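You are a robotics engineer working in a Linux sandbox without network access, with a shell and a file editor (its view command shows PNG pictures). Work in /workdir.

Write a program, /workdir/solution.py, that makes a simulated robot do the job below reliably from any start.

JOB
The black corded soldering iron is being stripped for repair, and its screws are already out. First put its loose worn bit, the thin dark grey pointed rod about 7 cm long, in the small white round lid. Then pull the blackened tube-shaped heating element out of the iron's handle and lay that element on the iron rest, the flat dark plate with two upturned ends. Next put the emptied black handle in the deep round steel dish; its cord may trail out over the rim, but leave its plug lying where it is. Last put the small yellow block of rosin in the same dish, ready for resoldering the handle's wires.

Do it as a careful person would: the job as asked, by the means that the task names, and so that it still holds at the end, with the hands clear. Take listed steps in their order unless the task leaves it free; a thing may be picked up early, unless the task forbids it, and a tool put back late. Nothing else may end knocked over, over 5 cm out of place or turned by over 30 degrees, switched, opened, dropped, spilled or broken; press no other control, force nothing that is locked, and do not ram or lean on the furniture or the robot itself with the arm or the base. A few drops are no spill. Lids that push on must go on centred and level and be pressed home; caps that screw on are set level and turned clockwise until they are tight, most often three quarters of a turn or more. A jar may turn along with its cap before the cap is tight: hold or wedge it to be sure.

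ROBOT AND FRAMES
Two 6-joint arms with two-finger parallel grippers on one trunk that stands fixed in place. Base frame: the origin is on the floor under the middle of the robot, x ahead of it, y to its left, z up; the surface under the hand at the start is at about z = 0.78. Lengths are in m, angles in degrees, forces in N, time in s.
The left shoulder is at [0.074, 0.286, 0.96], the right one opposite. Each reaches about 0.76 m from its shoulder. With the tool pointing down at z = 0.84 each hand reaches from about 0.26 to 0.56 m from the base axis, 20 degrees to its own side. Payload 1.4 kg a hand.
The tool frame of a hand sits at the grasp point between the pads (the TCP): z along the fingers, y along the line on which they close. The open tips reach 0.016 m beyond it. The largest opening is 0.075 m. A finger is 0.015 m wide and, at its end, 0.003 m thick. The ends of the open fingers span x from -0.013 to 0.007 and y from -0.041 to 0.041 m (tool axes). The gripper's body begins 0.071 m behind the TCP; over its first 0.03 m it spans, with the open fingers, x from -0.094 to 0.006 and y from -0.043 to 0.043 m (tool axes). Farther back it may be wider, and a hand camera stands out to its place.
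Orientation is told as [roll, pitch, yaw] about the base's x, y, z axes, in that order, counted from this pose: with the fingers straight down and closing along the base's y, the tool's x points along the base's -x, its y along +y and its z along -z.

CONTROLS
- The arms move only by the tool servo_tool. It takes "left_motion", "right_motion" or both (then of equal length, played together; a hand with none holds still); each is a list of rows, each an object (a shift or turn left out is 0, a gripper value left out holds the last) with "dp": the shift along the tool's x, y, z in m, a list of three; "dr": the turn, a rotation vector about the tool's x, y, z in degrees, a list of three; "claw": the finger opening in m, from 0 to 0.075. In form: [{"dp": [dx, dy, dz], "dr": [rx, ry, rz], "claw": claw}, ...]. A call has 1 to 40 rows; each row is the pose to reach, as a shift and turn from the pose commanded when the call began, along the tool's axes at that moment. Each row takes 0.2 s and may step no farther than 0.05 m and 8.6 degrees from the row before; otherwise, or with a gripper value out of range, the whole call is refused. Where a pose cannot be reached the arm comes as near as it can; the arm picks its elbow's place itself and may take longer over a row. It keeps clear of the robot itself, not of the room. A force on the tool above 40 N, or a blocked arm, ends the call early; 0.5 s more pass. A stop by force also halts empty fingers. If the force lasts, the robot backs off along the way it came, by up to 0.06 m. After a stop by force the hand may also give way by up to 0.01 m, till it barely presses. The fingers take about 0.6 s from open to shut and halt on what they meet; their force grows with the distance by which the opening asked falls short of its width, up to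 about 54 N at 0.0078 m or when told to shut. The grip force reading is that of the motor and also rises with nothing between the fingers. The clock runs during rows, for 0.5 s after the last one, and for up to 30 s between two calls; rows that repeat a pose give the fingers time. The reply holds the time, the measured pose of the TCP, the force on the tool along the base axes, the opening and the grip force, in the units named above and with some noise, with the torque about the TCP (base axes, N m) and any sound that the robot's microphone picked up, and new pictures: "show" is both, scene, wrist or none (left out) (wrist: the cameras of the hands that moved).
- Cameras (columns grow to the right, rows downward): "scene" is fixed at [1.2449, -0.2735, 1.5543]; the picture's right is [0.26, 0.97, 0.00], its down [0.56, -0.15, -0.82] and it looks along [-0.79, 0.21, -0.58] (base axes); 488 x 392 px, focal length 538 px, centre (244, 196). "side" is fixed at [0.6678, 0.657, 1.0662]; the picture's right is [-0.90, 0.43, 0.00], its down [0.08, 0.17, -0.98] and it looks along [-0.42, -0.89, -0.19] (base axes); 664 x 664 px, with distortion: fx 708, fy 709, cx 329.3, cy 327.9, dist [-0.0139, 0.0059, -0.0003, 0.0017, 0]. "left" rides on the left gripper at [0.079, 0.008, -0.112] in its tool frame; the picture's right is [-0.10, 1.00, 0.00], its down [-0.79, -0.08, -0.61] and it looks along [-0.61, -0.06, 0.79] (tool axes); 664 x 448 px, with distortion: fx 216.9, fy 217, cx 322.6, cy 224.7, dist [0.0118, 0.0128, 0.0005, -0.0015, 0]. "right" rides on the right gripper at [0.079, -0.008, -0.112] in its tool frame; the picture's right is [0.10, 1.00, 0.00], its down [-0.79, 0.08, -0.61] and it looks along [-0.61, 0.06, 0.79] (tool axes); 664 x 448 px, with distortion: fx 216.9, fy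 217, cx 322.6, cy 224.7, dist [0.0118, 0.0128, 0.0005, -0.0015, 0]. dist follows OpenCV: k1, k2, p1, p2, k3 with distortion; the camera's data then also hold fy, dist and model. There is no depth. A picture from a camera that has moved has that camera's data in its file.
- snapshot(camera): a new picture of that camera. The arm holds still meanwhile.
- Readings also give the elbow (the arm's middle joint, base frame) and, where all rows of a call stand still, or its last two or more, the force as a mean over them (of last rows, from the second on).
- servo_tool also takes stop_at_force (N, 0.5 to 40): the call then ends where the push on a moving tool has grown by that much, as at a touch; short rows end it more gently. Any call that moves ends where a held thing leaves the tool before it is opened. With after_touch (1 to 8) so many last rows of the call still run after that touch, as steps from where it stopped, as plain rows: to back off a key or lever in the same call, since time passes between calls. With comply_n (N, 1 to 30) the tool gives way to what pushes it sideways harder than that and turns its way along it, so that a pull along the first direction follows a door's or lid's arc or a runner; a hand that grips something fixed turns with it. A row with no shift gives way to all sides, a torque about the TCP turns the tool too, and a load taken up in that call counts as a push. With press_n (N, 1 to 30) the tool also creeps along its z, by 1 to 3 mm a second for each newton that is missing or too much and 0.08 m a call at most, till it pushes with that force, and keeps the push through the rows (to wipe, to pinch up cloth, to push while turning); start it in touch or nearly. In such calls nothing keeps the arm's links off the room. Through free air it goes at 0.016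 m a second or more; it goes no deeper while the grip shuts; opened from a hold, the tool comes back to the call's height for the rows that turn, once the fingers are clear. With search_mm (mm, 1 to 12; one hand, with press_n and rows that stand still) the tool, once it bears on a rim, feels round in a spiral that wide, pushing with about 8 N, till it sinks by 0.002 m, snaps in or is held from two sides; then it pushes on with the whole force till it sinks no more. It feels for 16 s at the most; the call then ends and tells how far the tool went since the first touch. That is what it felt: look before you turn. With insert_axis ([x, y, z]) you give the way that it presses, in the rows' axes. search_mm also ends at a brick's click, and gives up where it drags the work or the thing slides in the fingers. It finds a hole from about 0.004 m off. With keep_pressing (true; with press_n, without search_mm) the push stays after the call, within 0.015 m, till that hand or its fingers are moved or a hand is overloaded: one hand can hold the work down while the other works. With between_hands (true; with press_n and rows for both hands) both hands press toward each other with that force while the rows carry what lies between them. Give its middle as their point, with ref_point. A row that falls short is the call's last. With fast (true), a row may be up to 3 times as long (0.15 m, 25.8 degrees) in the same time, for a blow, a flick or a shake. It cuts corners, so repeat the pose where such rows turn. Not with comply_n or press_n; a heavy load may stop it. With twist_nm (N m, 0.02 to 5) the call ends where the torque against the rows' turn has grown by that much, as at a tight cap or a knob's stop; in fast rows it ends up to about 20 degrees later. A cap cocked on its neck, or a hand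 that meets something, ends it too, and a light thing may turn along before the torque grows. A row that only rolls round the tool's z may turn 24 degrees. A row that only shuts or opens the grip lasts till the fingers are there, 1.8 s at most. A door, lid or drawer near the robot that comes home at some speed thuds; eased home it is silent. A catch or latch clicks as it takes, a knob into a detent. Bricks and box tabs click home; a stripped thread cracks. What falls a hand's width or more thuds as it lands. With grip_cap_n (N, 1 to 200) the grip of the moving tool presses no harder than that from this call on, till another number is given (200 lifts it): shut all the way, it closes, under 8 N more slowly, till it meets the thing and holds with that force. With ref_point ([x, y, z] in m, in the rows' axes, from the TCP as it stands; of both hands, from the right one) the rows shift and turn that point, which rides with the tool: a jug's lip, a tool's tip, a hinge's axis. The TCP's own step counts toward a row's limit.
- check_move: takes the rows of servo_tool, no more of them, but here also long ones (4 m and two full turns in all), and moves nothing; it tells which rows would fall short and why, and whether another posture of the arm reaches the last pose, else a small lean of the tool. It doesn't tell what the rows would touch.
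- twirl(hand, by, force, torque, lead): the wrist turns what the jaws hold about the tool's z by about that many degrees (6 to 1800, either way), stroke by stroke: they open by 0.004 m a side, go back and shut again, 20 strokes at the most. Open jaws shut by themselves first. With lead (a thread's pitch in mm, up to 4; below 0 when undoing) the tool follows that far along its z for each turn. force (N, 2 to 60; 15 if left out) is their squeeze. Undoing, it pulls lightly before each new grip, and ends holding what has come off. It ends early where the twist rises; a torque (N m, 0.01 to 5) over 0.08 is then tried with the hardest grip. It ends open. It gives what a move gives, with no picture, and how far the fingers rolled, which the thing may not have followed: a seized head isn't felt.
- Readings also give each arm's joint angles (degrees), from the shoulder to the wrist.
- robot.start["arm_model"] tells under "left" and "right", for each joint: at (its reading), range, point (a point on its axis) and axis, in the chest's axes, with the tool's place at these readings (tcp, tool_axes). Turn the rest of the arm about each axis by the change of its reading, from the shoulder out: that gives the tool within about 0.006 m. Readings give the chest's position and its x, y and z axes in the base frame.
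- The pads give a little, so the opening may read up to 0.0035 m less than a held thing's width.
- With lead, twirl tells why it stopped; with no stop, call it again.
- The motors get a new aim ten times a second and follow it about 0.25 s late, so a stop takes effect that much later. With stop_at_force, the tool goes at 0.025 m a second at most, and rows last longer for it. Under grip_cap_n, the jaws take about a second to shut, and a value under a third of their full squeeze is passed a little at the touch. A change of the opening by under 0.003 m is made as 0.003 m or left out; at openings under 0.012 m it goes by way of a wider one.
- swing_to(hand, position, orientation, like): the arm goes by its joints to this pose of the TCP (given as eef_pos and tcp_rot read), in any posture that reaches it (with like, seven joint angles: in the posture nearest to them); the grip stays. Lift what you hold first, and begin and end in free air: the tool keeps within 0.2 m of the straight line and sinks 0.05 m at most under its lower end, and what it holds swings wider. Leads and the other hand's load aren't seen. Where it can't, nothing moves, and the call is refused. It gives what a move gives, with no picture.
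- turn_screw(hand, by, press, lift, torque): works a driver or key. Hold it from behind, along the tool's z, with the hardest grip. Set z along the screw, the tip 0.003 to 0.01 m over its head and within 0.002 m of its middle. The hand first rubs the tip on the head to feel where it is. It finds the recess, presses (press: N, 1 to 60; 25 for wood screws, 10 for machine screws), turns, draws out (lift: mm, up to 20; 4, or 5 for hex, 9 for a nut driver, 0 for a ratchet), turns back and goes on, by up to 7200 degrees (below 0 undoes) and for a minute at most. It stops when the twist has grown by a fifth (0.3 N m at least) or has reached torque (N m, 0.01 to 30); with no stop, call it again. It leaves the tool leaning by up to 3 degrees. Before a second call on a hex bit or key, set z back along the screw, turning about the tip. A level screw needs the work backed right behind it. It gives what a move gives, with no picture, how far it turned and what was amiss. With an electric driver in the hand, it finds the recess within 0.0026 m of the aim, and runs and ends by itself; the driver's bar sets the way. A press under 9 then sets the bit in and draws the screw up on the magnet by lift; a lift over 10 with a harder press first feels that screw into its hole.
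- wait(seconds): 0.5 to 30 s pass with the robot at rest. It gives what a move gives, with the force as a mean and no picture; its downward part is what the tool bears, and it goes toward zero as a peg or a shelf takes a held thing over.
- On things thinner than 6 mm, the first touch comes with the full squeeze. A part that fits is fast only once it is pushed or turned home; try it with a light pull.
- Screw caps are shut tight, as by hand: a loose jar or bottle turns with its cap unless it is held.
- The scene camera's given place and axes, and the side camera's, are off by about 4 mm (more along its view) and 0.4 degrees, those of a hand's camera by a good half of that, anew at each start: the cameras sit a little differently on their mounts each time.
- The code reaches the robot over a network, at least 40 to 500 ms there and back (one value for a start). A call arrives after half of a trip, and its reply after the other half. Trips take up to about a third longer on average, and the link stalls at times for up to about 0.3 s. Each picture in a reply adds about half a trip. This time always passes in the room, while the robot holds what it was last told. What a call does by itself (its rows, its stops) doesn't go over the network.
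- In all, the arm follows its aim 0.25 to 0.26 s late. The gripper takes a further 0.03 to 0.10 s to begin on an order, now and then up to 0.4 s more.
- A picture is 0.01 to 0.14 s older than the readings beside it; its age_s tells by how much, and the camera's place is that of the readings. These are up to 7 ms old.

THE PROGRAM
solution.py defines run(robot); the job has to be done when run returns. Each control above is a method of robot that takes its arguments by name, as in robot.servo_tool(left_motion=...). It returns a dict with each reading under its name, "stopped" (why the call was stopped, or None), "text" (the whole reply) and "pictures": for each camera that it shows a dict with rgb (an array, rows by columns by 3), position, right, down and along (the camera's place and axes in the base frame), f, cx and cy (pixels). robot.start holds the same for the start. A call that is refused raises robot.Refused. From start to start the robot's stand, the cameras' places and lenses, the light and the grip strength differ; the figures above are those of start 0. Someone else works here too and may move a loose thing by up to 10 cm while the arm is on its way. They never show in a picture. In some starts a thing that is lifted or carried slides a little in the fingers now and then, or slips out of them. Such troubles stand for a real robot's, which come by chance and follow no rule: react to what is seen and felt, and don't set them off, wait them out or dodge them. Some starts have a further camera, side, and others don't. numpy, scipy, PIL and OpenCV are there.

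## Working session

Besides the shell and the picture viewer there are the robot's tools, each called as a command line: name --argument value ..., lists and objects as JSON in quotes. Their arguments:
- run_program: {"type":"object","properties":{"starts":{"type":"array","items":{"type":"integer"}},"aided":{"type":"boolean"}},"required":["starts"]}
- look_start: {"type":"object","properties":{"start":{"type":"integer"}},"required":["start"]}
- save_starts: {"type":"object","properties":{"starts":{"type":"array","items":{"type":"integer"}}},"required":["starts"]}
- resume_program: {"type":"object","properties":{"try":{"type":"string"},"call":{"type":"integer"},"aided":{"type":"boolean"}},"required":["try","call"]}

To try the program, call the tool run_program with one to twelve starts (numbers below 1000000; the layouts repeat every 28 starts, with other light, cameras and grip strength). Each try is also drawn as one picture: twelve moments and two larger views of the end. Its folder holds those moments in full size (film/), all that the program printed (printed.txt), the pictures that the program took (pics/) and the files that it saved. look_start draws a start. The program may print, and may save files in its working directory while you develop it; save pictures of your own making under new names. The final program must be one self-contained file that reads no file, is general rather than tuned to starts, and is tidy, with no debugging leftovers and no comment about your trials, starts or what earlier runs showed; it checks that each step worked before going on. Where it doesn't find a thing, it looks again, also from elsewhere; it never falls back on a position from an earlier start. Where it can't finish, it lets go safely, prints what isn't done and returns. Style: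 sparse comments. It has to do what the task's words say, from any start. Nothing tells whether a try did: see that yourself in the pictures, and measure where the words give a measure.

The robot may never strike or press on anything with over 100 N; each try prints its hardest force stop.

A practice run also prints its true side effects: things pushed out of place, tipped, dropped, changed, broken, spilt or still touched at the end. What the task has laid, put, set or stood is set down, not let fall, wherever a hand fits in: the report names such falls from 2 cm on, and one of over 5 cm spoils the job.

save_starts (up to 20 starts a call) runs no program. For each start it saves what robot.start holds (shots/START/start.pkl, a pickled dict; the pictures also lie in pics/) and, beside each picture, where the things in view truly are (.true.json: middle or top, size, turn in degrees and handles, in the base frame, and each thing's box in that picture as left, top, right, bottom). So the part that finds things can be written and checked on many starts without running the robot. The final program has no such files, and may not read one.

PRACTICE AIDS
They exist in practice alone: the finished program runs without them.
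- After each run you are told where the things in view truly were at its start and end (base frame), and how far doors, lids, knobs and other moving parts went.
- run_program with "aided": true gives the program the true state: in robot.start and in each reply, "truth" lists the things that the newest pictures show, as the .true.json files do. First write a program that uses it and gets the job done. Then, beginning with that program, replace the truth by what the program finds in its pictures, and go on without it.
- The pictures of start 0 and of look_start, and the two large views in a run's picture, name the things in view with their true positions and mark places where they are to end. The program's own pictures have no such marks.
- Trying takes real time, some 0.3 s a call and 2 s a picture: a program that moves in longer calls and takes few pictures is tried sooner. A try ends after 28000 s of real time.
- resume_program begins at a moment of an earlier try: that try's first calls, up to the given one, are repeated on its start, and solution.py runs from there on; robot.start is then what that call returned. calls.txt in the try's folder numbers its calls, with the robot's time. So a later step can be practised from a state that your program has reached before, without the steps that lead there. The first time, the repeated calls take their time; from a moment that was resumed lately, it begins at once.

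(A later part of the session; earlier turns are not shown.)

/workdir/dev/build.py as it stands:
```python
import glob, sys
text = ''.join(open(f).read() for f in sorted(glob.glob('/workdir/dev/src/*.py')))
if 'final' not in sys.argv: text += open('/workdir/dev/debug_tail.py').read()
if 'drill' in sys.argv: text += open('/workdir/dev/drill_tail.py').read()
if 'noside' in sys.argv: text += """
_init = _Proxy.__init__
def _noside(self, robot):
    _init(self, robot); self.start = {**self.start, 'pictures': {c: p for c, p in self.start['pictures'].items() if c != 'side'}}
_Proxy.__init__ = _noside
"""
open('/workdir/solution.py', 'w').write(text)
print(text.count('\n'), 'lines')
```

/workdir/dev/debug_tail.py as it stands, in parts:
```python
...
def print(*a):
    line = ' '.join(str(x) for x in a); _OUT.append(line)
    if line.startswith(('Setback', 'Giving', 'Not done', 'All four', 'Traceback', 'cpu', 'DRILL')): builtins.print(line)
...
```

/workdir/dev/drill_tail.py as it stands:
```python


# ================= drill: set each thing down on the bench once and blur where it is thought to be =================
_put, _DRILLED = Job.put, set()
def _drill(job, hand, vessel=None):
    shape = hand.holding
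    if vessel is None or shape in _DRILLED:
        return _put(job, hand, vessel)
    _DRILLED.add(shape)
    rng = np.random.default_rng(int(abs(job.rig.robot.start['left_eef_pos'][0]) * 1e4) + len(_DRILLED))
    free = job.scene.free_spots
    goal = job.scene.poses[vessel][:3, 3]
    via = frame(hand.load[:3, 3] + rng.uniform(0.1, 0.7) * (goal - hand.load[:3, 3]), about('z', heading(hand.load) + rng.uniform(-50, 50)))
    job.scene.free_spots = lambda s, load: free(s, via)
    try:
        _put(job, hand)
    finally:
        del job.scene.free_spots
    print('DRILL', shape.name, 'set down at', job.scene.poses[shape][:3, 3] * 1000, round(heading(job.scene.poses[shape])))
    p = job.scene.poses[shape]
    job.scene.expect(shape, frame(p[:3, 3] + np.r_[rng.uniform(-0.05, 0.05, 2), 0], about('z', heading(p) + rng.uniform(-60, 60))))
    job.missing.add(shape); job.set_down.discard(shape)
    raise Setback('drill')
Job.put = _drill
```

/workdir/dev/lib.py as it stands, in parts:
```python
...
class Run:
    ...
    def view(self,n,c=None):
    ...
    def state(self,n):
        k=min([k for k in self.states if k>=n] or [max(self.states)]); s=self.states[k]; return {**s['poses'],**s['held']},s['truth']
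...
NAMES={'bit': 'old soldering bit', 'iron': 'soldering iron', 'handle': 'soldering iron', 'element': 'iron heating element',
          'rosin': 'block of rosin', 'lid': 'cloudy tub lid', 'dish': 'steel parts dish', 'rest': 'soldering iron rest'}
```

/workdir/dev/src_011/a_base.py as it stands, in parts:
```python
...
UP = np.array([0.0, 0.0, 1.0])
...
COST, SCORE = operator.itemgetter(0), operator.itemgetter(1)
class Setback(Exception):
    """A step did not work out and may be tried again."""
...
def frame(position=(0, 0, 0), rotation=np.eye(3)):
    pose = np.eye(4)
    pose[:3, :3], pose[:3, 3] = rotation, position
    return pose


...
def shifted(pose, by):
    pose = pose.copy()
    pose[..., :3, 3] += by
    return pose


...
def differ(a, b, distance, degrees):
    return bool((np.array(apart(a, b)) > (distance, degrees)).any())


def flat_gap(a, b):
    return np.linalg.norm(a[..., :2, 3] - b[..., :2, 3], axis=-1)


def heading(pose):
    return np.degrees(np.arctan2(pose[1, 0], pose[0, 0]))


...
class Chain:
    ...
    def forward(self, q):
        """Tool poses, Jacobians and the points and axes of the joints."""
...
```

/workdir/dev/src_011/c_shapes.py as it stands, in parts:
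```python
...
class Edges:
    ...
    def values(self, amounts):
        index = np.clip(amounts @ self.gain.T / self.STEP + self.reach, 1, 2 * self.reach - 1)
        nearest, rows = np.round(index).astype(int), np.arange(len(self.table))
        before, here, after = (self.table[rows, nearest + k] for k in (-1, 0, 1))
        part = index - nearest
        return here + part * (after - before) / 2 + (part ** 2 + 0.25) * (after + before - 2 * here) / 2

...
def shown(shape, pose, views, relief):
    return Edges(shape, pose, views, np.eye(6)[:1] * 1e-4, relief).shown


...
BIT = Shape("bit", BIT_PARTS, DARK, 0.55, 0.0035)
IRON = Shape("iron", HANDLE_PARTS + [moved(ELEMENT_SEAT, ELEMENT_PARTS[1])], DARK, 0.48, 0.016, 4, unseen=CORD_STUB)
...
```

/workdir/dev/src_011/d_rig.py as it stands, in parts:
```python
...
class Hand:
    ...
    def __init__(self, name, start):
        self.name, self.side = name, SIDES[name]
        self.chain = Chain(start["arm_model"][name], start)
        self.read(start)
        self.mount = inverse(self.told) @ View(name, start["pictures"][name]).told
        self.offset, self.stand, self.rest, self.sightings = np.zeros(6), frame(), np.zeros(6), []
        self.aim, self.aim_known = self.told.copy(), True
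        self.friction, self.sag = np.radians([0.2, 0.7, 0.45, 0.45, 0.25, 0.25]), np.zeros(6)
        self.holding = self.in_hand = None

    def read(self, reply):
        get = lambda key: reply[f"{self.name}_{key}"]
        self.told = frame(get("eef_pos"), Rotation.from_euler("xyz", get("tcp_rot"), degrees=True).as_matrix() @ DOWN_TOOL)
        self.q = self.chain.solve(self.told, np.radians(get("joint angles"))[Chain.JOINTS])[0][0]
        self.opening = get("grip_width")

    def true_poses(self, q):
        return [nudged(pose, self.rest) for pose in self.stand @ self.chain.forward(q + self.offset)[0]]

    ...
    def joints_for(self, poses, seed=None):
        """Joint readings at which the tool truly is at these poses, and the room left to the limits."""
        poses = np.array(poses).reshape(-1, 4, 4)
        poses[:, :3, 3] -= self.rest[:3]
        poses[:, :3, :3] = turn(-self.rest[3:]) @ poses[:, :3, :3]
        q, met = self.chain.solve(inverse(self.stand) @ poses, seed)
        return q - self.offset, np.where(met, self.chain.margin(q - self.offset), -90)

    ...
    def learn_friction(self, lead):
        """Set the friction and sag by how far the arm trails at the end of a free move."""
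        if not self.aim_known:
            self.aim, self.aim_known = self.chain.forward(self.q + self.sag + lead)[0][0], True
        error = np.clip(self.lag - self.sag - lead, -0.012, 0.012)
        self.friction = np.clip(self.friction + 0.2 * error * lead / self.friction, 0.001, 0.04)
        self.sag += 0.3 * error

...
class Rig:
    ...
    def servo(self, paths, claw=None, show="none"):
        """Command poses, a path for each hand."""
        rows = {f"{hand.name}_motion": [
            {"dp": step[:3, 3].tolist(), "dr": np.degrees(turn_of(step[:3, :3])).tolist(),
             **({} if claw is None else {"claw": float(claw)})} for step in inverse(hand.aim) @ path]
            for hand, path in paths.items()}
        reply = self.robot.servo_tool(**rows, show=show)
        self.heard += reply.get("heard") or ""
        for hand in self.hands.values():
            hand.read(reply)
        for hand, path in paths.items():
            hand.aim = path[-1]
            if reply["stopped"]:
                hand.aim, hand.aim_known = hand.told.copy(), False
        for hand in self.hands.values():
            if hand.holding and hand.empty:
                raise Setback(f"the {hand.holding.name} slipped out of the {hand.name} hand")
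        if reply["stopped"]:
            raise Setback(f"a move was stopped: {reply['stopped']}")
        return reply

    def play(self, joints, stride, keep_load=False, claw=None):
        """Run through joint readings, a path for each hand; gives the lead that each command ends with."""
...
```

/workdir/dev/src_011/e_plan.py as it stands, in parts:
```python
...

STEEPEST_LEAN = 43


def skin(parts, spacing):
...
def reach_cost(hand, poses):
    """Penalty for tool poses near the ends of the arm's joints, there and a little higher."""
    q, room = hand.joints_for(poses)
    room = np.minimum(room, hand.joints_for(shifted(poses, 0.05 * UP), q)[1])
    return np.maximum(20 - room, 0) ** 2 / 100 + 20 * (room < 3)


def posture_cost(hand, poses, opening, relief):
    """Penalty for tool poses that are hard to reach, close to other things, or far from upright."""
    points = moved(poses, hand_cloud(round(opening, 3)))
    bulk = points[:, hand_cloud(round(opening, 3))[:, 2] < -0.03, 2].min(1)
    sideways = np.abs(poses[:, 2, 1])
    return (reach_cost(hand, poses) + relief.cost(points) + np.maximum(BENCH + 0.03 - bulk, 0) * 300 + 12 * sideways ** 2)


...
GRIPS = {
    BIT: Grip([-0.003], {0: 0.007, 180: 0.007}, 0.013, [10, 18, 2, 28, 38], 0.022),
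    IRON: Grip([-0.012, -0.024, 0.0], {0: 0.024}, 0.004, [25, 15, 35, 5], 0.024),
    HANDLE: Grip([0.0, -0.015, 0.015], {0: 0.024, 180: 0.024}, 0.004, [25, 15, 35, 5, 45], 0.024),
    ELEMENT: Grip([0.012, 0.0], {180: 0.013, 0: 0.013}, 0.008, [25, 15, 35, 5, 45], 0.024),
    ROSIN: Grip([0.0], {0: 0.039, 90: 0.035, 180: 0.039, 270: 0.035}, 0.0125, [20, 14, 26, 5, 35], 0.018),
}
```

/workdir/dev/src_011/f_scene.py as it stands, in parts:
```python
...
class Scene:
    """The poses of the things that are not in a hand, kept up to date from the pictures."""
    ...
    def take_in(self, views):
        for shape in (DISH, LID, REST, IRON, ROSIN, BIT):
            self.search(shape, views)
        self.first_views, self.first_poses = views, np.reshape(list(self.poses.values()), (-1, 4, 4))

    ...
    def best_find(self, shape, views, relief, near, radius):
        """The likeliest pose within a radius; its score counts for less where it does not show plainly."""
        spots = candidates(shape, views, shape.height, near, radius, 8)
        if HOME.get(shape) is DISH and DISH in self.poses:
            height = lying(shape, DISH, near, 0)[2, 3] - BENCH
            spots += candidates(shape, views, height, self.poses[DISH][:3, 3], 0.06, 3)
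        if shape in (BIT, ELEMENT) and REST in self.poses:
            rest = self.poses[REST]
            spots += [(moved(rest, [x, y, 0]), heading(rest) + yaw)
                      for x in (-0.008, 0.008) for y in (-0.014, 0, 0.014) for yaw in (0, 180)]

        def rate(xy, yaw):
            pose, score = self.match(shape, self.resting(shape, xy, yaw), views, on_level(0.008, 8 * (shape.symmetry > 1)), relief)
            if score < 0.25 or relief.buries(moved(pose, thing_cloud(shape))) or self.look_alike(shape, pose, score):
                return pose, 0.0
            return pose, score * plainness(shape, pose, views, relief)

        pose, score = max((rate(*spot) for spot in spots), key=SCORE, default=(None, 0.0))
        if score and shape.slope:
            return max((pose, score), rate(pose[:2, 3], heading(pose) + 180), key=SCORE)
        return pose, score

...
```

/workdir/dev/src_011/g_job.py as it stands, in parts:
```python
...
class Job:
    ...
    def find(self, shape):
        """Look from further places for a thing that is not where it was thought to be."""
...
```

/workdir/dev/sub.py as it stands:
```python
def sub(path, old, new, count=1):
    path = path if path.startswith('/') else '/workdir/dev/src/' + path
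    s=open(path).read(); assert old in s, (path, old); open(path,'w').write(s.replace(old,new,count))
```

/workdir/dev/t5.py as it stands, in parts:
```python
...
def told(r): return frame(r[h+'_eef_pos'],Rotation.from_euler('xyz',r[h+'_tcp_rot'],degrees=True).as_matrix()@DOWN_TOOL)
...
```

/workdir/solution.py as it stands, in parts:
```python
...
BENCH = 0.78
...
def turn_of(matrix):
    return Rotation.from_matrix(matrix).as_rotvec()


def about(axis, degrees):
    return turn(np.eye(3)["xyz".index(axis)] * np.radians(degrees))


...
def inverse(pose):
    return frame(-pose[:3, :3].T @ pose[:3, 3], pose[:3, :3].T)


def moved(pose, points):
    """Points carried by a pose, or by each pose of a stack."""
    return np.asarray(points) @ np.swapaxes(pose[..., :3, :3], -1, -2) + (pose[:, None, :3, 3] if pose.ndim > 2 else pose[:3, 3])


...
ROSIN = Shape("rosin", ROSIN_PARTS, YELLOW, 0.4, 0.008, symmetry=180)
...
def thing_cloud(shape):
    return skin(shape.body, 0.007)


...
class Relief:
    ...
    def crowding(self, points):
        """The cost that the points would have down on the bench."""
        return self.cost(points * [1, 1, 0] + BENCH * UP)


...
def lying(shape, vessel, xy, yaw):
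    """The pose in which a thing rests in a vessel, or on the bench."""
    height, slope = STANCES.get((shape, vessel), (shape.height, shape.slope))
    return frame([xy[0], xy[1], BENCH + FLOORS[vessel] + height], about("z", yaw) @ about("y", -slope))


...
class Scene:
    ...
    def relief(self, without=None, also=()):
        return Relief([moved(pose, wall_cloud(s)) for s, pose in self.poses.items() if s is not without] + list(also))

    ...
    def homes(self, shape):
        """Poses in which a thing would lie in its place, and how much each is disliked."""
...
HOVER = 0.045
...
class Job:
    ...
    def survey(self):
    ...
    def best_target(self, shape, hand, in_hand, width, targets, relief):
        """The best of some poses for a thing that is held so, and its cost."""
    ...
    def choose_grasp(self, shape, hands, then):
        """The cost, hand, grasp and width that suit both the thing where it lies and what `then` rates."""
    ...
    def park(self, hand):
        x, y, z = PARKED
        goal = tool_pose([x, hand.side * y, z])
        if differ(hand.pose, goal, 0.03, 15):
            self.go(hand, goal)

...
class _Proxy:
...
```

```bash
cd /workdir; python3 - <<'EOF'
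exec(open('dev/sub.py').read())
sub('d_rig.py','''        self.holding = self.in_hand = None
''','''        self.holding = self.in_hand = None
        self.barred = []
''')
sub('d_rig.py','''        if not self.aim_known:
            self.aim, self.aim_known = self.chain.forward(self.q + self.sag + lead)[0][0], True
''','''        expected = self.chain.forward(self.q + self.sag + lead)[0][0]
        if not self.aim_known or differ(expected, self.aim, 0.018, 8):
            self.aim, self.aim_known = expected, True
''')
sub('d_rig.py','''        for hand, path in paths.items():
            hand.aim = path[-1]
            if reply["stopped"]:
                hand.aim, hand.aim_known = hand.told.copy(), False
''','''        short = [hand for hand in paths if f"{hand.name} hand out of reach" in reply["text"]]
        for hand, path in paths.items():
            hand.aim = path[-1]
            if hand in short:
                hand.barred.append(hand.true_poses(hand.q + hand.lag)[0])
            if short or reply["stopped"]:
                hand.aim, hand.aim_known = hand.chain.forward(hand.q + hand.sag)[0][0], False
''')
sub('d_rig.py','''            raise Setback(f"a move was stopped: {reply['stopped']}")
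''','''            raise Setback(f"a move was stopped: {reply['stopped']}")
        if short:
            raise Setback(f"the {short[0].name} arm fell short of its goal")
''')
sub('e_plan.py','''    """Penalty for tool poses near the ends of the arm's joints, there and a little higher."""
    q, room = hand.joints_for(poses)
    room = np.minimum(room, hand.joints_for(shifted(poses, 0.05 * UP), q)[1])
    return np.maximum(20 - room, 0) ** 2 / 100 + 20 * (room < 3)
''','''    """Penalty for tool poses near the ends of the joints, there and a little higher, or like one not reached."""
    q, room = hand.joints_for(poses)
    room = np.minimum(room, hand.joints_for(shifted(poses, 0.05 * UP), q)[1])
    failed = sum((flat_gap(poses @ WRIST, pose @ WRIST) < 0.05) & (flat_gap(poses, pose) < 0.05) for pose in hand.barred)
    return np.maximum(20 - room, 0) ** 2 / 100 + 20 * (room < 3) + 8 * failed
''')
sub('e_plan.py','''STEEPEST_LEAN = 43
''','''STEEPEST_LEAN = 43
WRIST = frame([-0.05, 0, -0.18])
''')
sub('f_scene.py','''        pose, score = max((rate(*spot) for spot in spots), key=SCORE, default=(None, 0.0))
''','''        def evidence(find):
            return (find[1] - shape.sure + 0.12) * np.sqrt(0.2 + sum(shown(shape, find[0], views, relief).values()))

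        pose, score = max((find for find in itertools.starmap(rate, spots) if find[1]), key=evidence, default=(None, 0.0))
''')
sub('f_scene.py','''"""The likeliest pose within a radius; its score counts for less where it does not show plainly."""''','''"""The pose within a radius that most views bear out, and its score; poor views count for less."""''')
EOF
cat > dev/e13.py <<'EOF'
# survey replay: margins between the true find and the best other one
exec(open('/workdir/dev/lib.py').read())
np.set_printoptions(precision=1)
for tag in sys.argv[2:]:
    R=Run(tag); n0=min(R.states)
    first=[R.view(r['n'],r['camera']) for r in R.recs if r['n']<=n0]
    if sys.argv[1]=='noside': first=[v for v in first if v.camera!='side']
    for v in first: v.located=True
    P,T=R.state(0); sc=Scene(); sc.take_in(first)
    print(tag,' '.join(f"{s.name}:{np.linalg.norm(p[:2,3]-T[NAMES[s.name]]['centre'][:2])*1000:.0f}" for s,p in sc.poses.items()),f"h={heading(sc.poses[BIT]):.0f},{heading(sc.poses[IRON]):.0f}",flush=True)
EOF
(python3 dev/e13.py side 011_start25 011_start24 011_start26 011_start27 011_start29 011_start33 > dev/e13a.txt &  python3 dev/e13.py noside 011_start25 011_start28 011_start30 011_start31 011_start34 011_start35 > dev/e13b.txt; wait); cat dev/e13a.txt dev/e13b.txt
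```

```text
011_start25 dish:1 lid:2 rest:2 iron:2 rosin:2 bit:2 h=0,-31
011_start24 dish:1 lid:1 rest:1 iron:1 rosin:2 bit:1 h=-0,-32
011_start26 dish:1 lid:1 rest:1 iron:1 rosin:2 bit:2 h=-0,-32
011_start27 dish:1 lid:1 rest:1 iron:1 rosin:2 bit:2 h=-0,-32
011_start29 dish:2 lid:3 rest:2 iron:3 rosin:3 bit:3 h=0,-31
011_start33 dish:2 lid:3 rest:3 iron:3 rosin:4 bit:3 h=-0,-31
011_start25 dish:1 lid:2 rest:2 iron:2 rosin:2 bit:2 h=-0,-31
011_start28 dish:2 lid:2 rest:1 iron:2 rosin:2 bit:2 h=-0,-32
011_start30 dish:3 lid:4 rest:4 iron:3 rosin:3 bit:3 h=-0,-32
011_start31 dish:1 lid:1 rest:1 iron:1 rosin:1 bit:1 h=-0,-31
011_start34 dish:2 lid:4 rest:4 iron:3 rosin:3 bit:3 h=-0,-31
011_start35 dish:2 lid:2 rest:3 iron:2 rosin:2 bit:3 h=-0,-32
```

```bash
cd /workdir; python3 dev/build.py; cat >> solution.py <<'EOF'


def run(robot):
    job = Job(_Proxy(robot))
    job.survey()
    for hand in job.hands: job.park(hand)
    sc = job.scene
    def rows(hand, poses):
        return {f"{hand.name}_motion": [{"dp": s[:3, 3].tolist(), "dr": np.degrees(turn_of(s[:3, :3])).tolist()} for s in inverse(hand.aim) @ poses]}
    for shape in (BIT, ROSIN):
        home = sc.poses[shape]
        for r, way, yaw in itertools.product((0.06, 0.1), range(0, 360, 45), (0, 60, 120)):
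            pose = lying(shape, None, home[:3, 3] + about('z', way) @ [r, 0, 0], yaw)
            rel = sc.relief(shape)
            if rel.crowding(moved(pose, thing_cloud(shape))[None])[0] > 5 or pose[0, 3] < 0.2: continue
            sc.poses[shape] = pose
            targets = sc.homes(shape)
            cost, hand, grasp, width = job.choose_grasp(shape, job.hands, lambda *g: job.best_target(shape, *g, targets, rel)[1])
            goal = pose @ grasp
            q = hand.joints_for(np.array([shifted(goal, HOVER * UP), goal]))[0]
            way_q = np.r_[np.linspace(hand.q, q[0], 10)[1:], q[1:]]
            out = robot.check_move(**rows(hand, hand.chain.forward(way_q)[0]))
            builtins.print(shape.name, (pose[:2, 3] * 1000).round(), yaw, hand.name, round(cost, 1), out['text'][:150].replace('\n', ' | '))
        sc.poses[shape] = home
EOF
```

```text
1742 lines
```

run_program --starts '[0]' --aided true

```text
start 0: the program ran to its end; ended at 50 s after 74 calls; force stops 0; side effects: none; picture: runs/012_start0/film.png
truly, at the start (base frame, m): old soldering bit middle [0.296, 0.0, 0.783], turned -90.0 degrees; cloudy tub lid middle [0.49, 0.12, 0.785], turned -90.0 degrees; soldering iron middle [0.325, -0.091, 0.796], turned 58.0 degrees; steel parts dish middle [0.53, -0.06, 0.801], turned -90.0 degrees; block of rosin middle [0.25, -0.18, 0.788], turned -90.0 degrees; iron heating element middle [0.411, -0.144, 0.803], turned 58.0 degrees; soldering iron cord middle [0.418, -0.249, 0.773]; soldering iron rest middle [0.38, 0.22, 0.8], turned -90.0 degrees; fan capacitor middle [0.626, 0.121, 0.849], turned -90.0 degrees; mains transformer middle [0.62, 0.127, 0.81], turned -79.0 degrees; new pointed soldering bit middle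 [0.536, 0.3, 0.783], turned -90.0 degrees; old toothbrush middle [0.686, -0.224, 0.787], turned -68.0 degrees
truly, at the end (base frame, m): old soldering bit middle [0.296, 0.0, 0.783], turned -90.0 degrees; cloudy tub lid middle [0.49, 0.12, 0.785], turned -90.0 degrees; soldering iron middle [0.325, -0.091, 0.796], turned 58.0 degrees; steel parts dish middle [0.53, -0.06, 0.801], turned -90.0 degrees; block of rosin middle [0.25, -0.18, 0.788], turned -90.0 degrees; soldering iron rest middle [0.38, 0.22, 0.8], turned -90.0 degrees; soldering iron cord middle [0.418, -0.249, 0.773]; iron heating element middle [0.411, -0.144, 0.803], turned 58.0 degrees; spare heating element middle [0.528, 0.359, 0.793], turned 60.0 degrees; new pointed soldering bit middle [0.536, 0.3, 0.783], turned -90.0 degrees; stick of solder middle [0.54, 0.42, 0.782], turned -84.0 degrees; spare fuse carrier middle [0.633, 0.31, 0.787], turned -80.0 degrees; fan capacitor middle [0.626, 0.121, 0.849], turned -90.0 degrees; mains transformer middle [0.62, 0.127, 0.81], turned -79.0 degrees; tin of nuts middle [0.485, 0.65, 0.8], turned -90.0 degrees; amplifier bass knob middle [0.69, 0.319, 0.826], turned to -0.0 degrees (shut -135.0, open 135.0)
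truly, parts that move: amplifier treble knob turns from -135 (shut) to 135 (open) degrees: -0 at the start, -0 to -0 on the way, -0 at the end; amplifier bass knob turns from -135 (shut) to 135 (open) degrees: -0 at the start, -0 to -0 on the way, -0 at the end
 reach
bit [297. 102.] 120 left 0.1 every row is in reach
bit [226.  72.] 0 left 2.6 every row is in reach
bit [226.  72.] 60 left 3.3 every row is in reach
bit [226.  72.] 120 right 1.8 every row is in reach
bit [226. -69.] 0 left 2.6 every row is in reach
bit [226. -69.] 60 left 2.0 every row is in reach
bit [226. -69.] 120 right 1.8 every row is in reach
bit [368. -69.] 0 left 11.3 every row is in reach
bit [368. -69.] 120 left 4.0 every row is in reach
rosin [ 311. -178.] 0 right 0.1 every row is in reach
rosin [ 311. -178.] 60 right 0.1 every row is in reach
rosin [ 311. -178.] 120 right 0.1 every row is in reach
rosin [ 293. -135.] 0 right 0.2 every row is in reach
rosin [ 293. -135.] 60 right 0.1 every row is in reach
rosin [ 293. -135.] 120 right 1.0 every row is in reach
rosin [ 251. -118.] 0 right 0.1 every row is in reach
rosin [ 251. -118.] 60 left 0.4 every row is in reach
rosin [ 251. -118.] 120 right 0.3 every row is in reach
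rosin [ 208. -135.] 0 right 6.4 every row is in reach
rosin [ 208. -135.] 60 right 10.1 right hand would fall short: row 10 (row 10: the arm would meet the robot's body; short by 0.004 m and 0.0 degrees; another posture of the arm reaches
rosin [ 208. -135.] 120 right 10.1 every row is in reach
rosin [ 208. -220.] 0 right 6.4 every row is in reach
rosin [ 208. -220.] 60 right 10.1 every row is in reach
rosin [ 208. -220.] 120 right 10.1 right hand would fall short: row 9, 10 (row 9: the arm would meet the robot's body; short by 0.023 m and 4.0 degrees; another posture of the arm reach
rosin [ 251. -238.] 0 right 0.1 every row is in reach
rosin [ 251. -238.] 60 left 0.8 left hand would fall short: row 9 (row 9: the arm would meet the other arm; short by 0.024 m and 4.0 degrees; another posture of the arm reaches the l
rosin [ 251. -238.] 120 right 1.5 every row is in reach
rosin [ 293. -220.] 0 right 0.1 every row is in reach
rosin [ 293. -220.] 60 right 0.1 every row is in reach
rosin [ 293. -220.] 120 right 0.1 every row is in reach
rosin [ 351. -178.] 0 right 0.1 every row is in reach
rosin [ 351. -178.] 60 right 0.1 every row is in reach
rosin [ 351. -178.] 120 right 0.2 every row is in reach
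rosin [ 251. -278.] 0 right 0.1 every row is in reach
rosin [ 251. -278.] 60 right 2.1 every row is in reach
rosin [ 251. -278.] 120 right 2.1 every row is in reach
rosin [ 321. -249.] 0 right 0.1 every row is in reach
rosin [ 321. -249.] 60 right 0.1 every row is in reach
rosin [ 321. -249.] 120 right 0.1 every row is in reach
```

```bash
cd /workdir; python3 - <<'EOF'
exec(open('dev/sub.py').read())
sub('e_plan.py','''    sideways = np.abs(poses[:, 2, 1])
    return (reach_cost(hand, poses) + relief.cost(points) + np.maximum(BENCH + 0.03 - bulk, 0) * 300 + 12 * sideways ** 2)
''','''    too_low, across = np.maximum(BENCH + 0.03 - bulk, 0), np.maximum(-hand.side * poses[:, 1, 3] - 0.14, 0)
    return reach_cost(hand, poses) + relief.cost(points) + 300 * too_low + 30 * across + 12 * poses[:, 2, 1] ** 2
''')
sub('e_plan.py','[10, 18, 2, 28, 38]','[10, 18, 2, 28, 38, -8]')
sub('e_plan.py','[20, 14, 26, 5, 35]','[20, 14, 26, 5, 35, -8]')
EOF
python3 dev/build.py; cat >> solution.py <<'EOF'

_take_in = Scene.take_in
def _wrong(self, views):
    _take_in(self, views)
    self.poses[BIT] = lying(BIT, None, (0.2057, 0.4131), 89)
Scene.take_in = _wrong
GRIPS[BIT].leans = GRIPS[BIT].leans[:-1]
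EOF
```

```text
1742 lines
```

run_program --starts '[25]' --aided true

```text
start 25: the program ran to its end; ended at 407 s after 219 calls; force stops 0; side effects: none; picture: runs/013_start25/film.png
truly, at the start (base frame, m): old soldering bit middle [0.346, 0.0, 0.783], turned -90.0 degrees; cloudy tub lid middle [0.54, 0.12, 0.785], turned -90.0 degrees; soldering iron middle [0.375, -0.091, 0.796], turned 58.0 degrees; steel parts dish middle [0.58, -0.06, 0.801], turned -90.0 degrees; block of rosin middle [0.3, -0.18, 0.788], turned -90.0 degrees; iron heating element middle [0.461, -0.144, 0.803], turned 58.0 degrees; soldering iron cord middle [0.468, -0.249, 0.773]; soldering iron rest middle [0.43, 0.22, 0.8], turned -90.0 degrees; fan capacitor middle [0.676, 0.121, 0.849], turned -90.0 degrees; new pointed soldering bit middle [0.586, 0.3, 0.783], turned -90.0 degrees
truly, at the end (base frame, m): old soldering bit middle [0.54, 0.119, 0.787], turned -90.0 degrees; cloudy tub lid middle [0.54, 0.119, 0.785], turned -90.0 degrees; soldering iron middle [0.58, -0.069, 0.819], turned 107.0 degrees; steel parts dish middle [0.58, -0.06, 0.801], turned -90.0 degrees; block of rosin middle [0.564, -0.03, 0.802], turned -60.0 degrees; iron heating element middle [0.434, 0.22, 0.796], turned -90.0 degrees; soldering iron rest middle [0.43, 0.22, 0.8], turned -90.0 degrees; soldering iron cord middle [0.515, -0.271, 0.779]; spare heating element middle [0.578, 0.359, 0.793], turned 60.0 degrees; new pointed soldering bit middle [0.586, 0.3, 0.783], turned -90.0 degrees; stick of solder middle [0.59, 0.42, 0.782], turned -84.0 degrees; spare fuse carrier middle [0.683, 0.31, 0.787], turned -80.0 degrees
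truly, parts that move: amplifier treble knob turns from -135 (shut) to 135 (open) degrees: -0 at the start, -0 to -0 on the way, -0 at the end; amplifier bass knob turns from -135 (shut) to 135 (open) degrees: -0 at the start, -0 to -0 on the way, -0 at the end; test board main switch turns from -8 (shut) to 8 (open) degrees: -8 at the start, -8 to -8 on the way, -8 at the end
Setback: the left arm fell short of its goal.
Setback: the left arm fell short of its goal.
Setback: the bit is not where it was.
All four steps are done.
cpu 64 calls 220 pictures 138
```

```bash
cd /workdir; sed -n 20,75p runs/013_start25/debug.txt | cut -c1-190
```

```text
== pick bit
GRASP bit 21.5 left [-5.3  0.  12.8] [ 1.7  0.  -9.8] 0.007
   [7] t=26.7 right rows=6 pos=[ 290.4 -317.9  980.9] rot=[0.1, 1.6, 1.4] F=[6.1, -0.1, 1.9] w=75.0  miss=[0.6 0.7 0.1]
   [8] t=33.8 left rows=35 pos=[207.7 425.2 869. ] rot=[-1.6, -12.6, 93.1] F=[0.5, 0.4, 3.0] w=28.6  miss=[ 2.8  2.4 24.3]
Setback: the left arm fell short of its goal.
== recover
   [9] t=35.0 left rows=1 pos=[207.4 425.4 869. ] rot=[-1.6, -12.6, 93.2] F=[-0.3, 0.4, 1.9] w=28.6  miss=[-0.3  0.2 -0. ]
   [9] t=35.0 right rows=1 pos=[ 290.1 -318.2  980.7] rot=[0.1, 1.6, 1.4] F=[3.0, 0.9, 0.6] w=75.0  miss=[ 0.  -0.1 -0.1]
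   [10] t=36.6 left rows=3 pos=[207.4 425.3 869. ] rot=[-1.6, -12.5, 93.2] F=[0.5, -0.2, 1.6] w=39.6 
   [11] t=39.6 left rows=10 pos=[205.4 422.5 927.6] rot=[-1.4, -12.4, 93.1] F=[-0.3, -0.1, -2.6] w=39.6  miss=[-1.5 -2.  -1.8]
     look[12] left shift=[-0.  -0.9  1.2] 0.1deg keys=11
     look[12] right shift=[0.4 0.1 0.5] 0.3deg keys=12
       bit [205.7 413.1 783.5] h=89 s=0 err=[-140.3  413.1    0.5] [0.17, 0.17, 0.45, 0.4, 0.13, 0.19, 0.17] UNSURE
== pick bit
GRASP bit 23.53 left [-9.1  0.  12.5] [ 4.7  0.  -8.8] 0.007
   [15] t=48.3 left rows=13 pos=[204.4 416.8 842.7] rot=[-2.7, -29.8, 94.0] F=[-0.9, -0.7, 1.4] w=28.6  miss=[-2.7 -0.  -3.4]
     look[16] left shift=[ 1.7  0.2 -0.6] 0.1deg keys=12
   [19] t=53.8 left rows=6 pos=[205.4 417.1 817.8] rot=[-3.3, -29.8, 94.1] F=[-0.5, -0.2, 1.8] w=28.6  miss=[-0.1 -1.2  4.6]
Setback: the left arm fell short of its goal.
== recover
   [20] t=55.0 left rows=1 pos=[205.3 417.1 817.8] rot=[-3.3, -29.7, 94.1] F=[0.1, -0.9, 1.8] w=28.6  miss=[-0.1  0.  -0. ]
   [20] t=55.0 right rows=1 pos=[ 289.  -318.6  980.6] rot=[0.1, 1.7, 1.4] F=[1.9, 0.7, 0.5] w=75.0  miss=[-0.  0. -0.]
   [21] t=56.7 left rows=3 pos=[204.5 416.5 816.7] rot=[-3.3, -29.8, 94.2] F=[1.3, 0.4, 0.5] w=39.6 
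   [22] t=59.6 left rows=10 pos=[202.1 415.8 876.1] rot=[-3.3, -29.8, 94.1] F=[-0.4, -0.1, -2.9] w=39.6  miss=[-1.9 -0.3 -1.3]
     look[23] left shift=[-1.  -0.2 -0. ] 0.0deg keys=12
     look[23] right shift=[0.5 0.  0.1] 0.1deg keys=12
       bit [204.4 436.4 783.5] h=89 s=0 err=[-141.6  436.4    0.5] [0.25, 0.76, 0.59, 0.38, 0.44, 0.47, 0.39] 
== pick bit
GRASP bit 22.83 left [-3.5  0.  13. ] [  0.3   0.  -10. ] 0.007
   [26] t=69.3 left rows=18 pos=[198.1 449.1 839.5] rot=[-0.2, -4.4, 92.2] F=[0.9, -1.0, 2.3] w=28.6  miss=[-2.9 -0.4 -3.1]
     look[27] left shift=[0.9 1.2 0.4] 0.2deg keys=12
       bit [204.4 436.4 783.5] h=89 s=0 err=[-141.6  436.4    0.5] [0.21, 0.35, 0.21, 0.14, 0.12, 0.14, 0.18] UNSURE
Setback: the bit is not where it was.
== recover
   [30] t=74.7 left rows=1 pos=[197.9 448.9 839.3] rot=[-0.2, -4.4, 92.2] F=[-0.3, -0.4, 1.7] w=28.6  miss=[-0.2 -0.1 -0.1]
   [30] t=74.7 right rows=1 pos=[ 288.9 -318.6  980.7] rot=[0.1, 1.7, 1.4] F=[1.5, 0.7, 0.9] w=75.0  miss=[0.2 0.1 0.1]
   [31] t=76.2 left rows=3 pos=[197.5 448.3 839.4] rot=[-0.1, -4.3, 92.2] F=[-1.1, -2.6, -0.6] w=39.6 
   [32] t=79.0 left rows=9 pos=[197.1 447.4 902.1] rot=[-0.3, -4.4, 92.2] F=[0.8, 0.4, -1.6] w=39.6  miss=[-0.5 -0.5  2.3]
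     look[33] left shift=[-0.3 -0.1 -0.4] 0.1deg keys=12
     look[33] right shift=[-0.2 -0.3 -0.5] 0.1deg keys=12
       bit [204.4 436.4 783.5] h=89 s=0 err=[-141.6  436.4    0.5] [0.22, 0.22, 0.47, 0.39, 0.36, 0.65, 0.15] UNSURE
   [36] t=90.8 left rows=28 pos=[358.8 302.7 951.4] rot=[0.9, -2.0, 3.7] F=[-2.0, 0.5, -1.2] w=74.5  miss=[-1.3 -0.9  1. ]
     look[37] left shift=[-0.7  1.2 -0. ] 0.5deg keys=12
       bit [204.4 436.4 783.5] h=89 s=0 err=[-141.6  436.4    0.5] [] UNSURE
       search bit True [0.16, 0.11, 0.2, 0.17, 0.12, 0.12, 0.13, 0.15, 0.24, 0.19]
== pick bit
GRASP bit 0.14 left [-7.   0.  12.8] [ 3.1  0.  -9.5] 0.007
   [40] t=100.4 left rows=20 pos=[338.5  -9.8 847.4] rot=[-2.7, -20.0, 5.1] F=[-2.4, 5.1, -0.8] w=29.3  miss=[0.6 0.3 1.8]
     look[41] left shift=[ 0.8  0.9 -1. ] 0.6deg keys=12
       bit [346.9  -1.8 783.5] h=0 s=0 err=[ 0.9 -1.8  0.5] [0.7, 0.53, 0.43, 0.7, 0.11, 0.35, 0.53] 
   [44] t=106.1 left rows=6 pos=[337.9 -11.4 814.6] rot=[-3.0, -20.2, 4.6] F=[0.6, 0.6, 2.1] w=29.3  miss=[0.8 0.4 1.1]
     look[45] left shift=[-0.  -0.5 -0.1] 0.2deg keys=12
   [48] t=111.1 left rows=2 pos=[337.7 -11.2 803.1] rot=[-2.8, -20.1, 4.6] F=[-0.1, 0.0, 1.6] w=29.3  miss=[0.6 0.4 1.6]
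   [49] t=112.2 left rows=1 pos=[337.1 -11.8 801.9] rot=[-3.1, -20.2, 4.6] F=[-0.5, 1.7, 4.9] w=29.3  miss=[-0.  -0.2  0.4]
     look[50] left shift=[0.4 0.1 0.2] 0.1deg keys=12
   [53] t=117.5 left rows=3 pos=[338.6 -10.8 802.2] rot=[-3.2, -20.3, 4.7] F=[-0.5, 0.7, -0.1] w=5.3 
```

View /workdir/runs/013_start25/film.png

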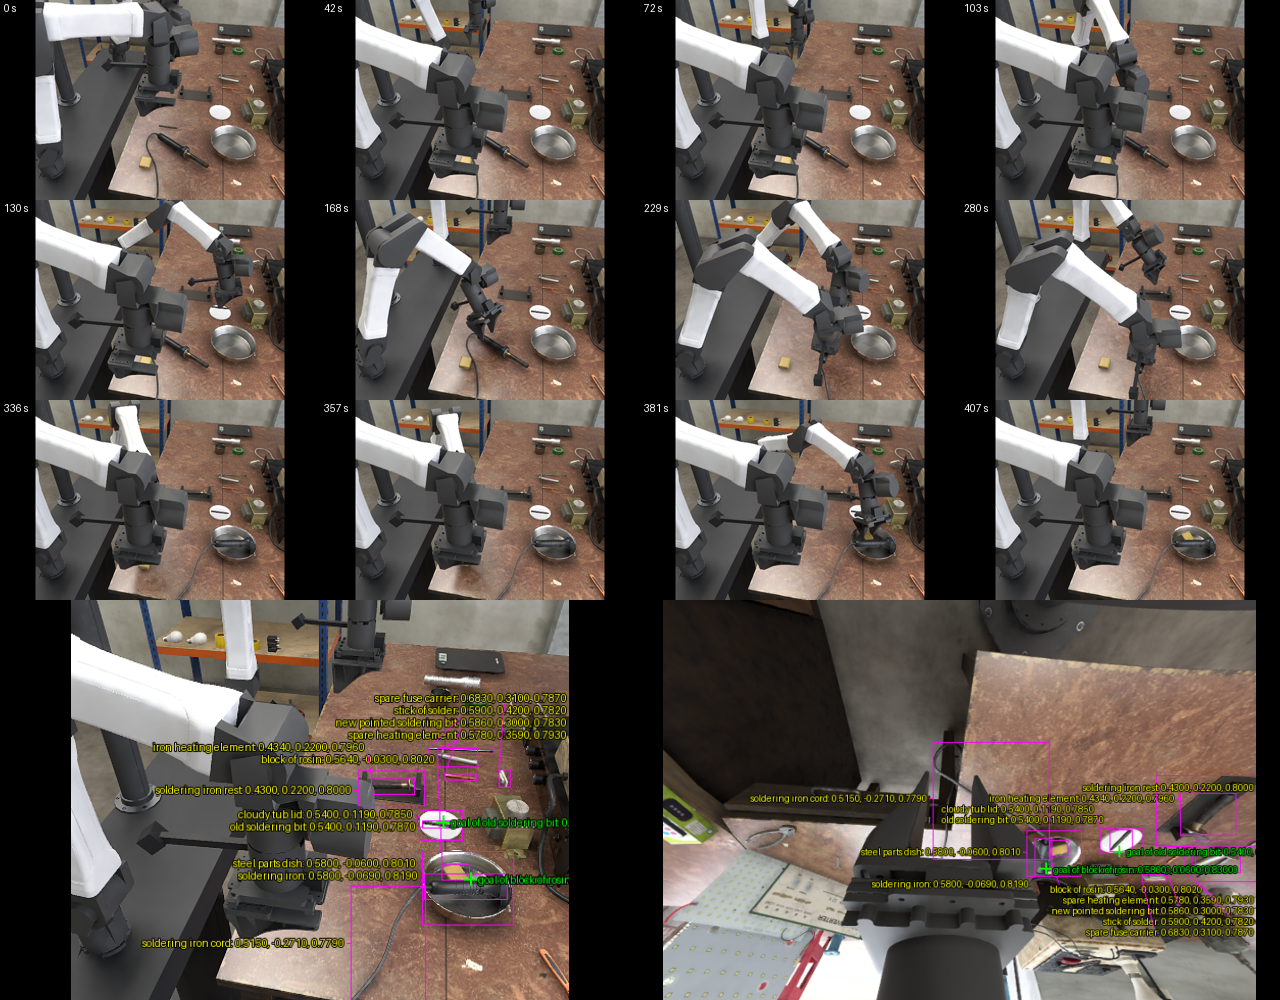

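```bash
cd /workdir; python3 dev/build.py final; python3 -m pyflakes solution.py 2>&1 | head; python3 - <<'EOF'
import ast,re,collections
src=open('/workdir/solution.py').read(); tree=ast.parse(src)
words=collections.Counter(re.findall(r'[A-Za-z_][A-Za-z_0-9]*',src))
defs=set()
for n in ast.walk(tree):
    if isinstance(n,(ast.FunctionDef,ast.ClassDef)): defs.add(n.name)
    elif isinstance(n,ast.Name) and isinstance(n.ctx,ast.Store): defs.add(n.id)
    elif isinstance(n,ast.Attribute) and isinstance(n.ctx,ast.Store): defs.add(n.attr)
    elif isinstance(n,ast.arg): defs.add(n.arg)
    elif isinstance(n,ast.alias): defs.add((n.asname or n.name))
print('used once:',[d for d in defs if words[d]<2])
# locals/args never read
for f in ast.walk(tree):
    if isinstance(f,ast.FunctionDef):
        st={n.id for n in ast.walk(f) if isinstance(n,ast.Name) and isinstance(n.ctx,ast.Store)}|{a.arg for a in f.args.args}
        ld={n.id for n in ast.walk(f) if isinstance(n,ast.Name) and isinstance(n.ctx,ast.Load)}
        if st-ld-{'_','self'}: print(f.name,st-ld-{'_','self'})
attrs_st={n.attr for n in ast.walk(tree) if isinstance(n,ast.Attribute) and isinstance(n.ctx,ast.Store)}
attrs_ld={n.attr for n in ast.walk(tree) if isinstance(n,ast.Attribute) and isinstance(n.ctx,ast.Load)}
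print('attrs never read',attrs_st-attrs_ld)
print('longest',sorted((len(l) for l in src.split('\n')))[-8:], sum(len(l)>120 for l in src.split('\n')))
EOF
grep -n "#" solution.py; grep -n -i "truth\|open(\|debug\|pickle\|trial" solution.py
```

```text
1595 lines
python3.13: No module named pyflakes
used once: ['run']
pick {'cost'}
attrs never read set()
longest [123, 123, 123, 124, 129, 129, 131, 133] 14
32:# ---------------------------------------------------------------- geometry
190:# ---------------------------------------------------------------- pictures and the bench's grain
385:# ---------------------------------------------------------------- outlines
631:# ---------------------------------------------------------------- the robot
920:# ---------------------------------------------------------------- room to move
1056:# ---------------------------------------------------------------- where things are
1061:# Dark things show only faint edges on the dark rest, and the dish mirrors the handle's ends.
1204:            # The cord's spring swings the handle round unless it leaves the dish towards the robot.
1228:# ---------------------------------------------------------------- the job
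1253:    # ---- seeing
1324:    # ---- planning
1376:    # ---- moving
1461:    # ---- the steps
```

```bash
cd /workdir; awk 'length>120{print FILENAME": "FNR": "$0}' dev/src/*.py
```

```text
dev/src/a_base.py: 63:     return np.asarray(points) @ np.swapaxes(pose[..., :3, :3], -1, -2) + (pose[:, None, :3, 3] if pose.ndim > 2 else pose[:3, 3])
dev/src/c_shapes.py: 139:         return [np.r_[along[:, k] * shift, 0, 0, 0] for k in (0, 1)] + [np.r_[0, 0, 0, UP * np.radians(degrees)]] * (degrees > 0)
dev/src/c_shapes.py: 218: HANDLE_PARTS = turned_parts([(-61, 11), (-20, 12.5), (41, 12.5)], [(41, 12.5), (51.5, 17.5)], [(51.5, 20.3), (62.5, 20.3)])
dev/src/c_shapes.py: 223: BALL = turned_parts([(4.2 * np.cos(a), 4.2 * np.sin(a)) for a in np.radians([5, 45, 90, 135, 175])], axis=2, corners=12)[0]
dev/src/d_rig.py: 27:         self.told = frame(get("eef_pos"), Rotation.from_euler("xyz", get("tcp_rot"), degrees=True).as_matrix() @ DOWN_TOOL)
dev/src/e_plan.py: 84:     failed = sum((flat_gap(poses @ WRIST, pose @ WRIST) < 0.05) & (flat_gap(poses, pose) < 0.05) for pose in hand.barred)
dev/src/e_plan.py: 123:         for (rank, place), (yaw, width), lean in itertools.product(enumerate(self.places), self.widths.items(), self.leans):
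dev/src/f_scene.py: 91:             pose, score = self.match(shape, self.resting(shape, xy, yaw), views, on_level(0.008, 8 * (shape.symmetry > 1)), relief)
dev/src/f_scene.py: 99:         pose, score = max((find for find in itertools.starmap(rate, spots) if find[1]), key=evidence, default=(None, 0.0))
dev/src/g_job.py: 55:         ways = [np.r_[0.01 * x, 0, 0, 0], np.r_[0.008 * z, 0, 0, 0], np.r_[0.002 * y, 0, 0, 0], np.r_[0, 0, 0, 0.17 * y]]
dev/src/g_job.py: 131:         irons = np.array([frame([x, y, BENCH + 0.06], about("z", yaw * helper.side)) for x in np.arange(0.28, 0.47, 0.03)
dev/src/g_job.py: 135:         costs += posture_cost(hand, tools, width, relief) + posture_cost(hand, shifted(tools, -recoil), width, relief) / 2
dev/src/g_job.py: 147:                 total += self.best_target(ELEMENT, helper, inverse(grasp) @ ELEMENT_SEAT, thickness, scene.homes(ELEMENT), relief)[1]
dev/src/g_job.py: 270:             hand: hand.way_through(shifted(began[hand], way * gap / 2 + lift * UP), hand.q) for hand, way in ways.items()}
```

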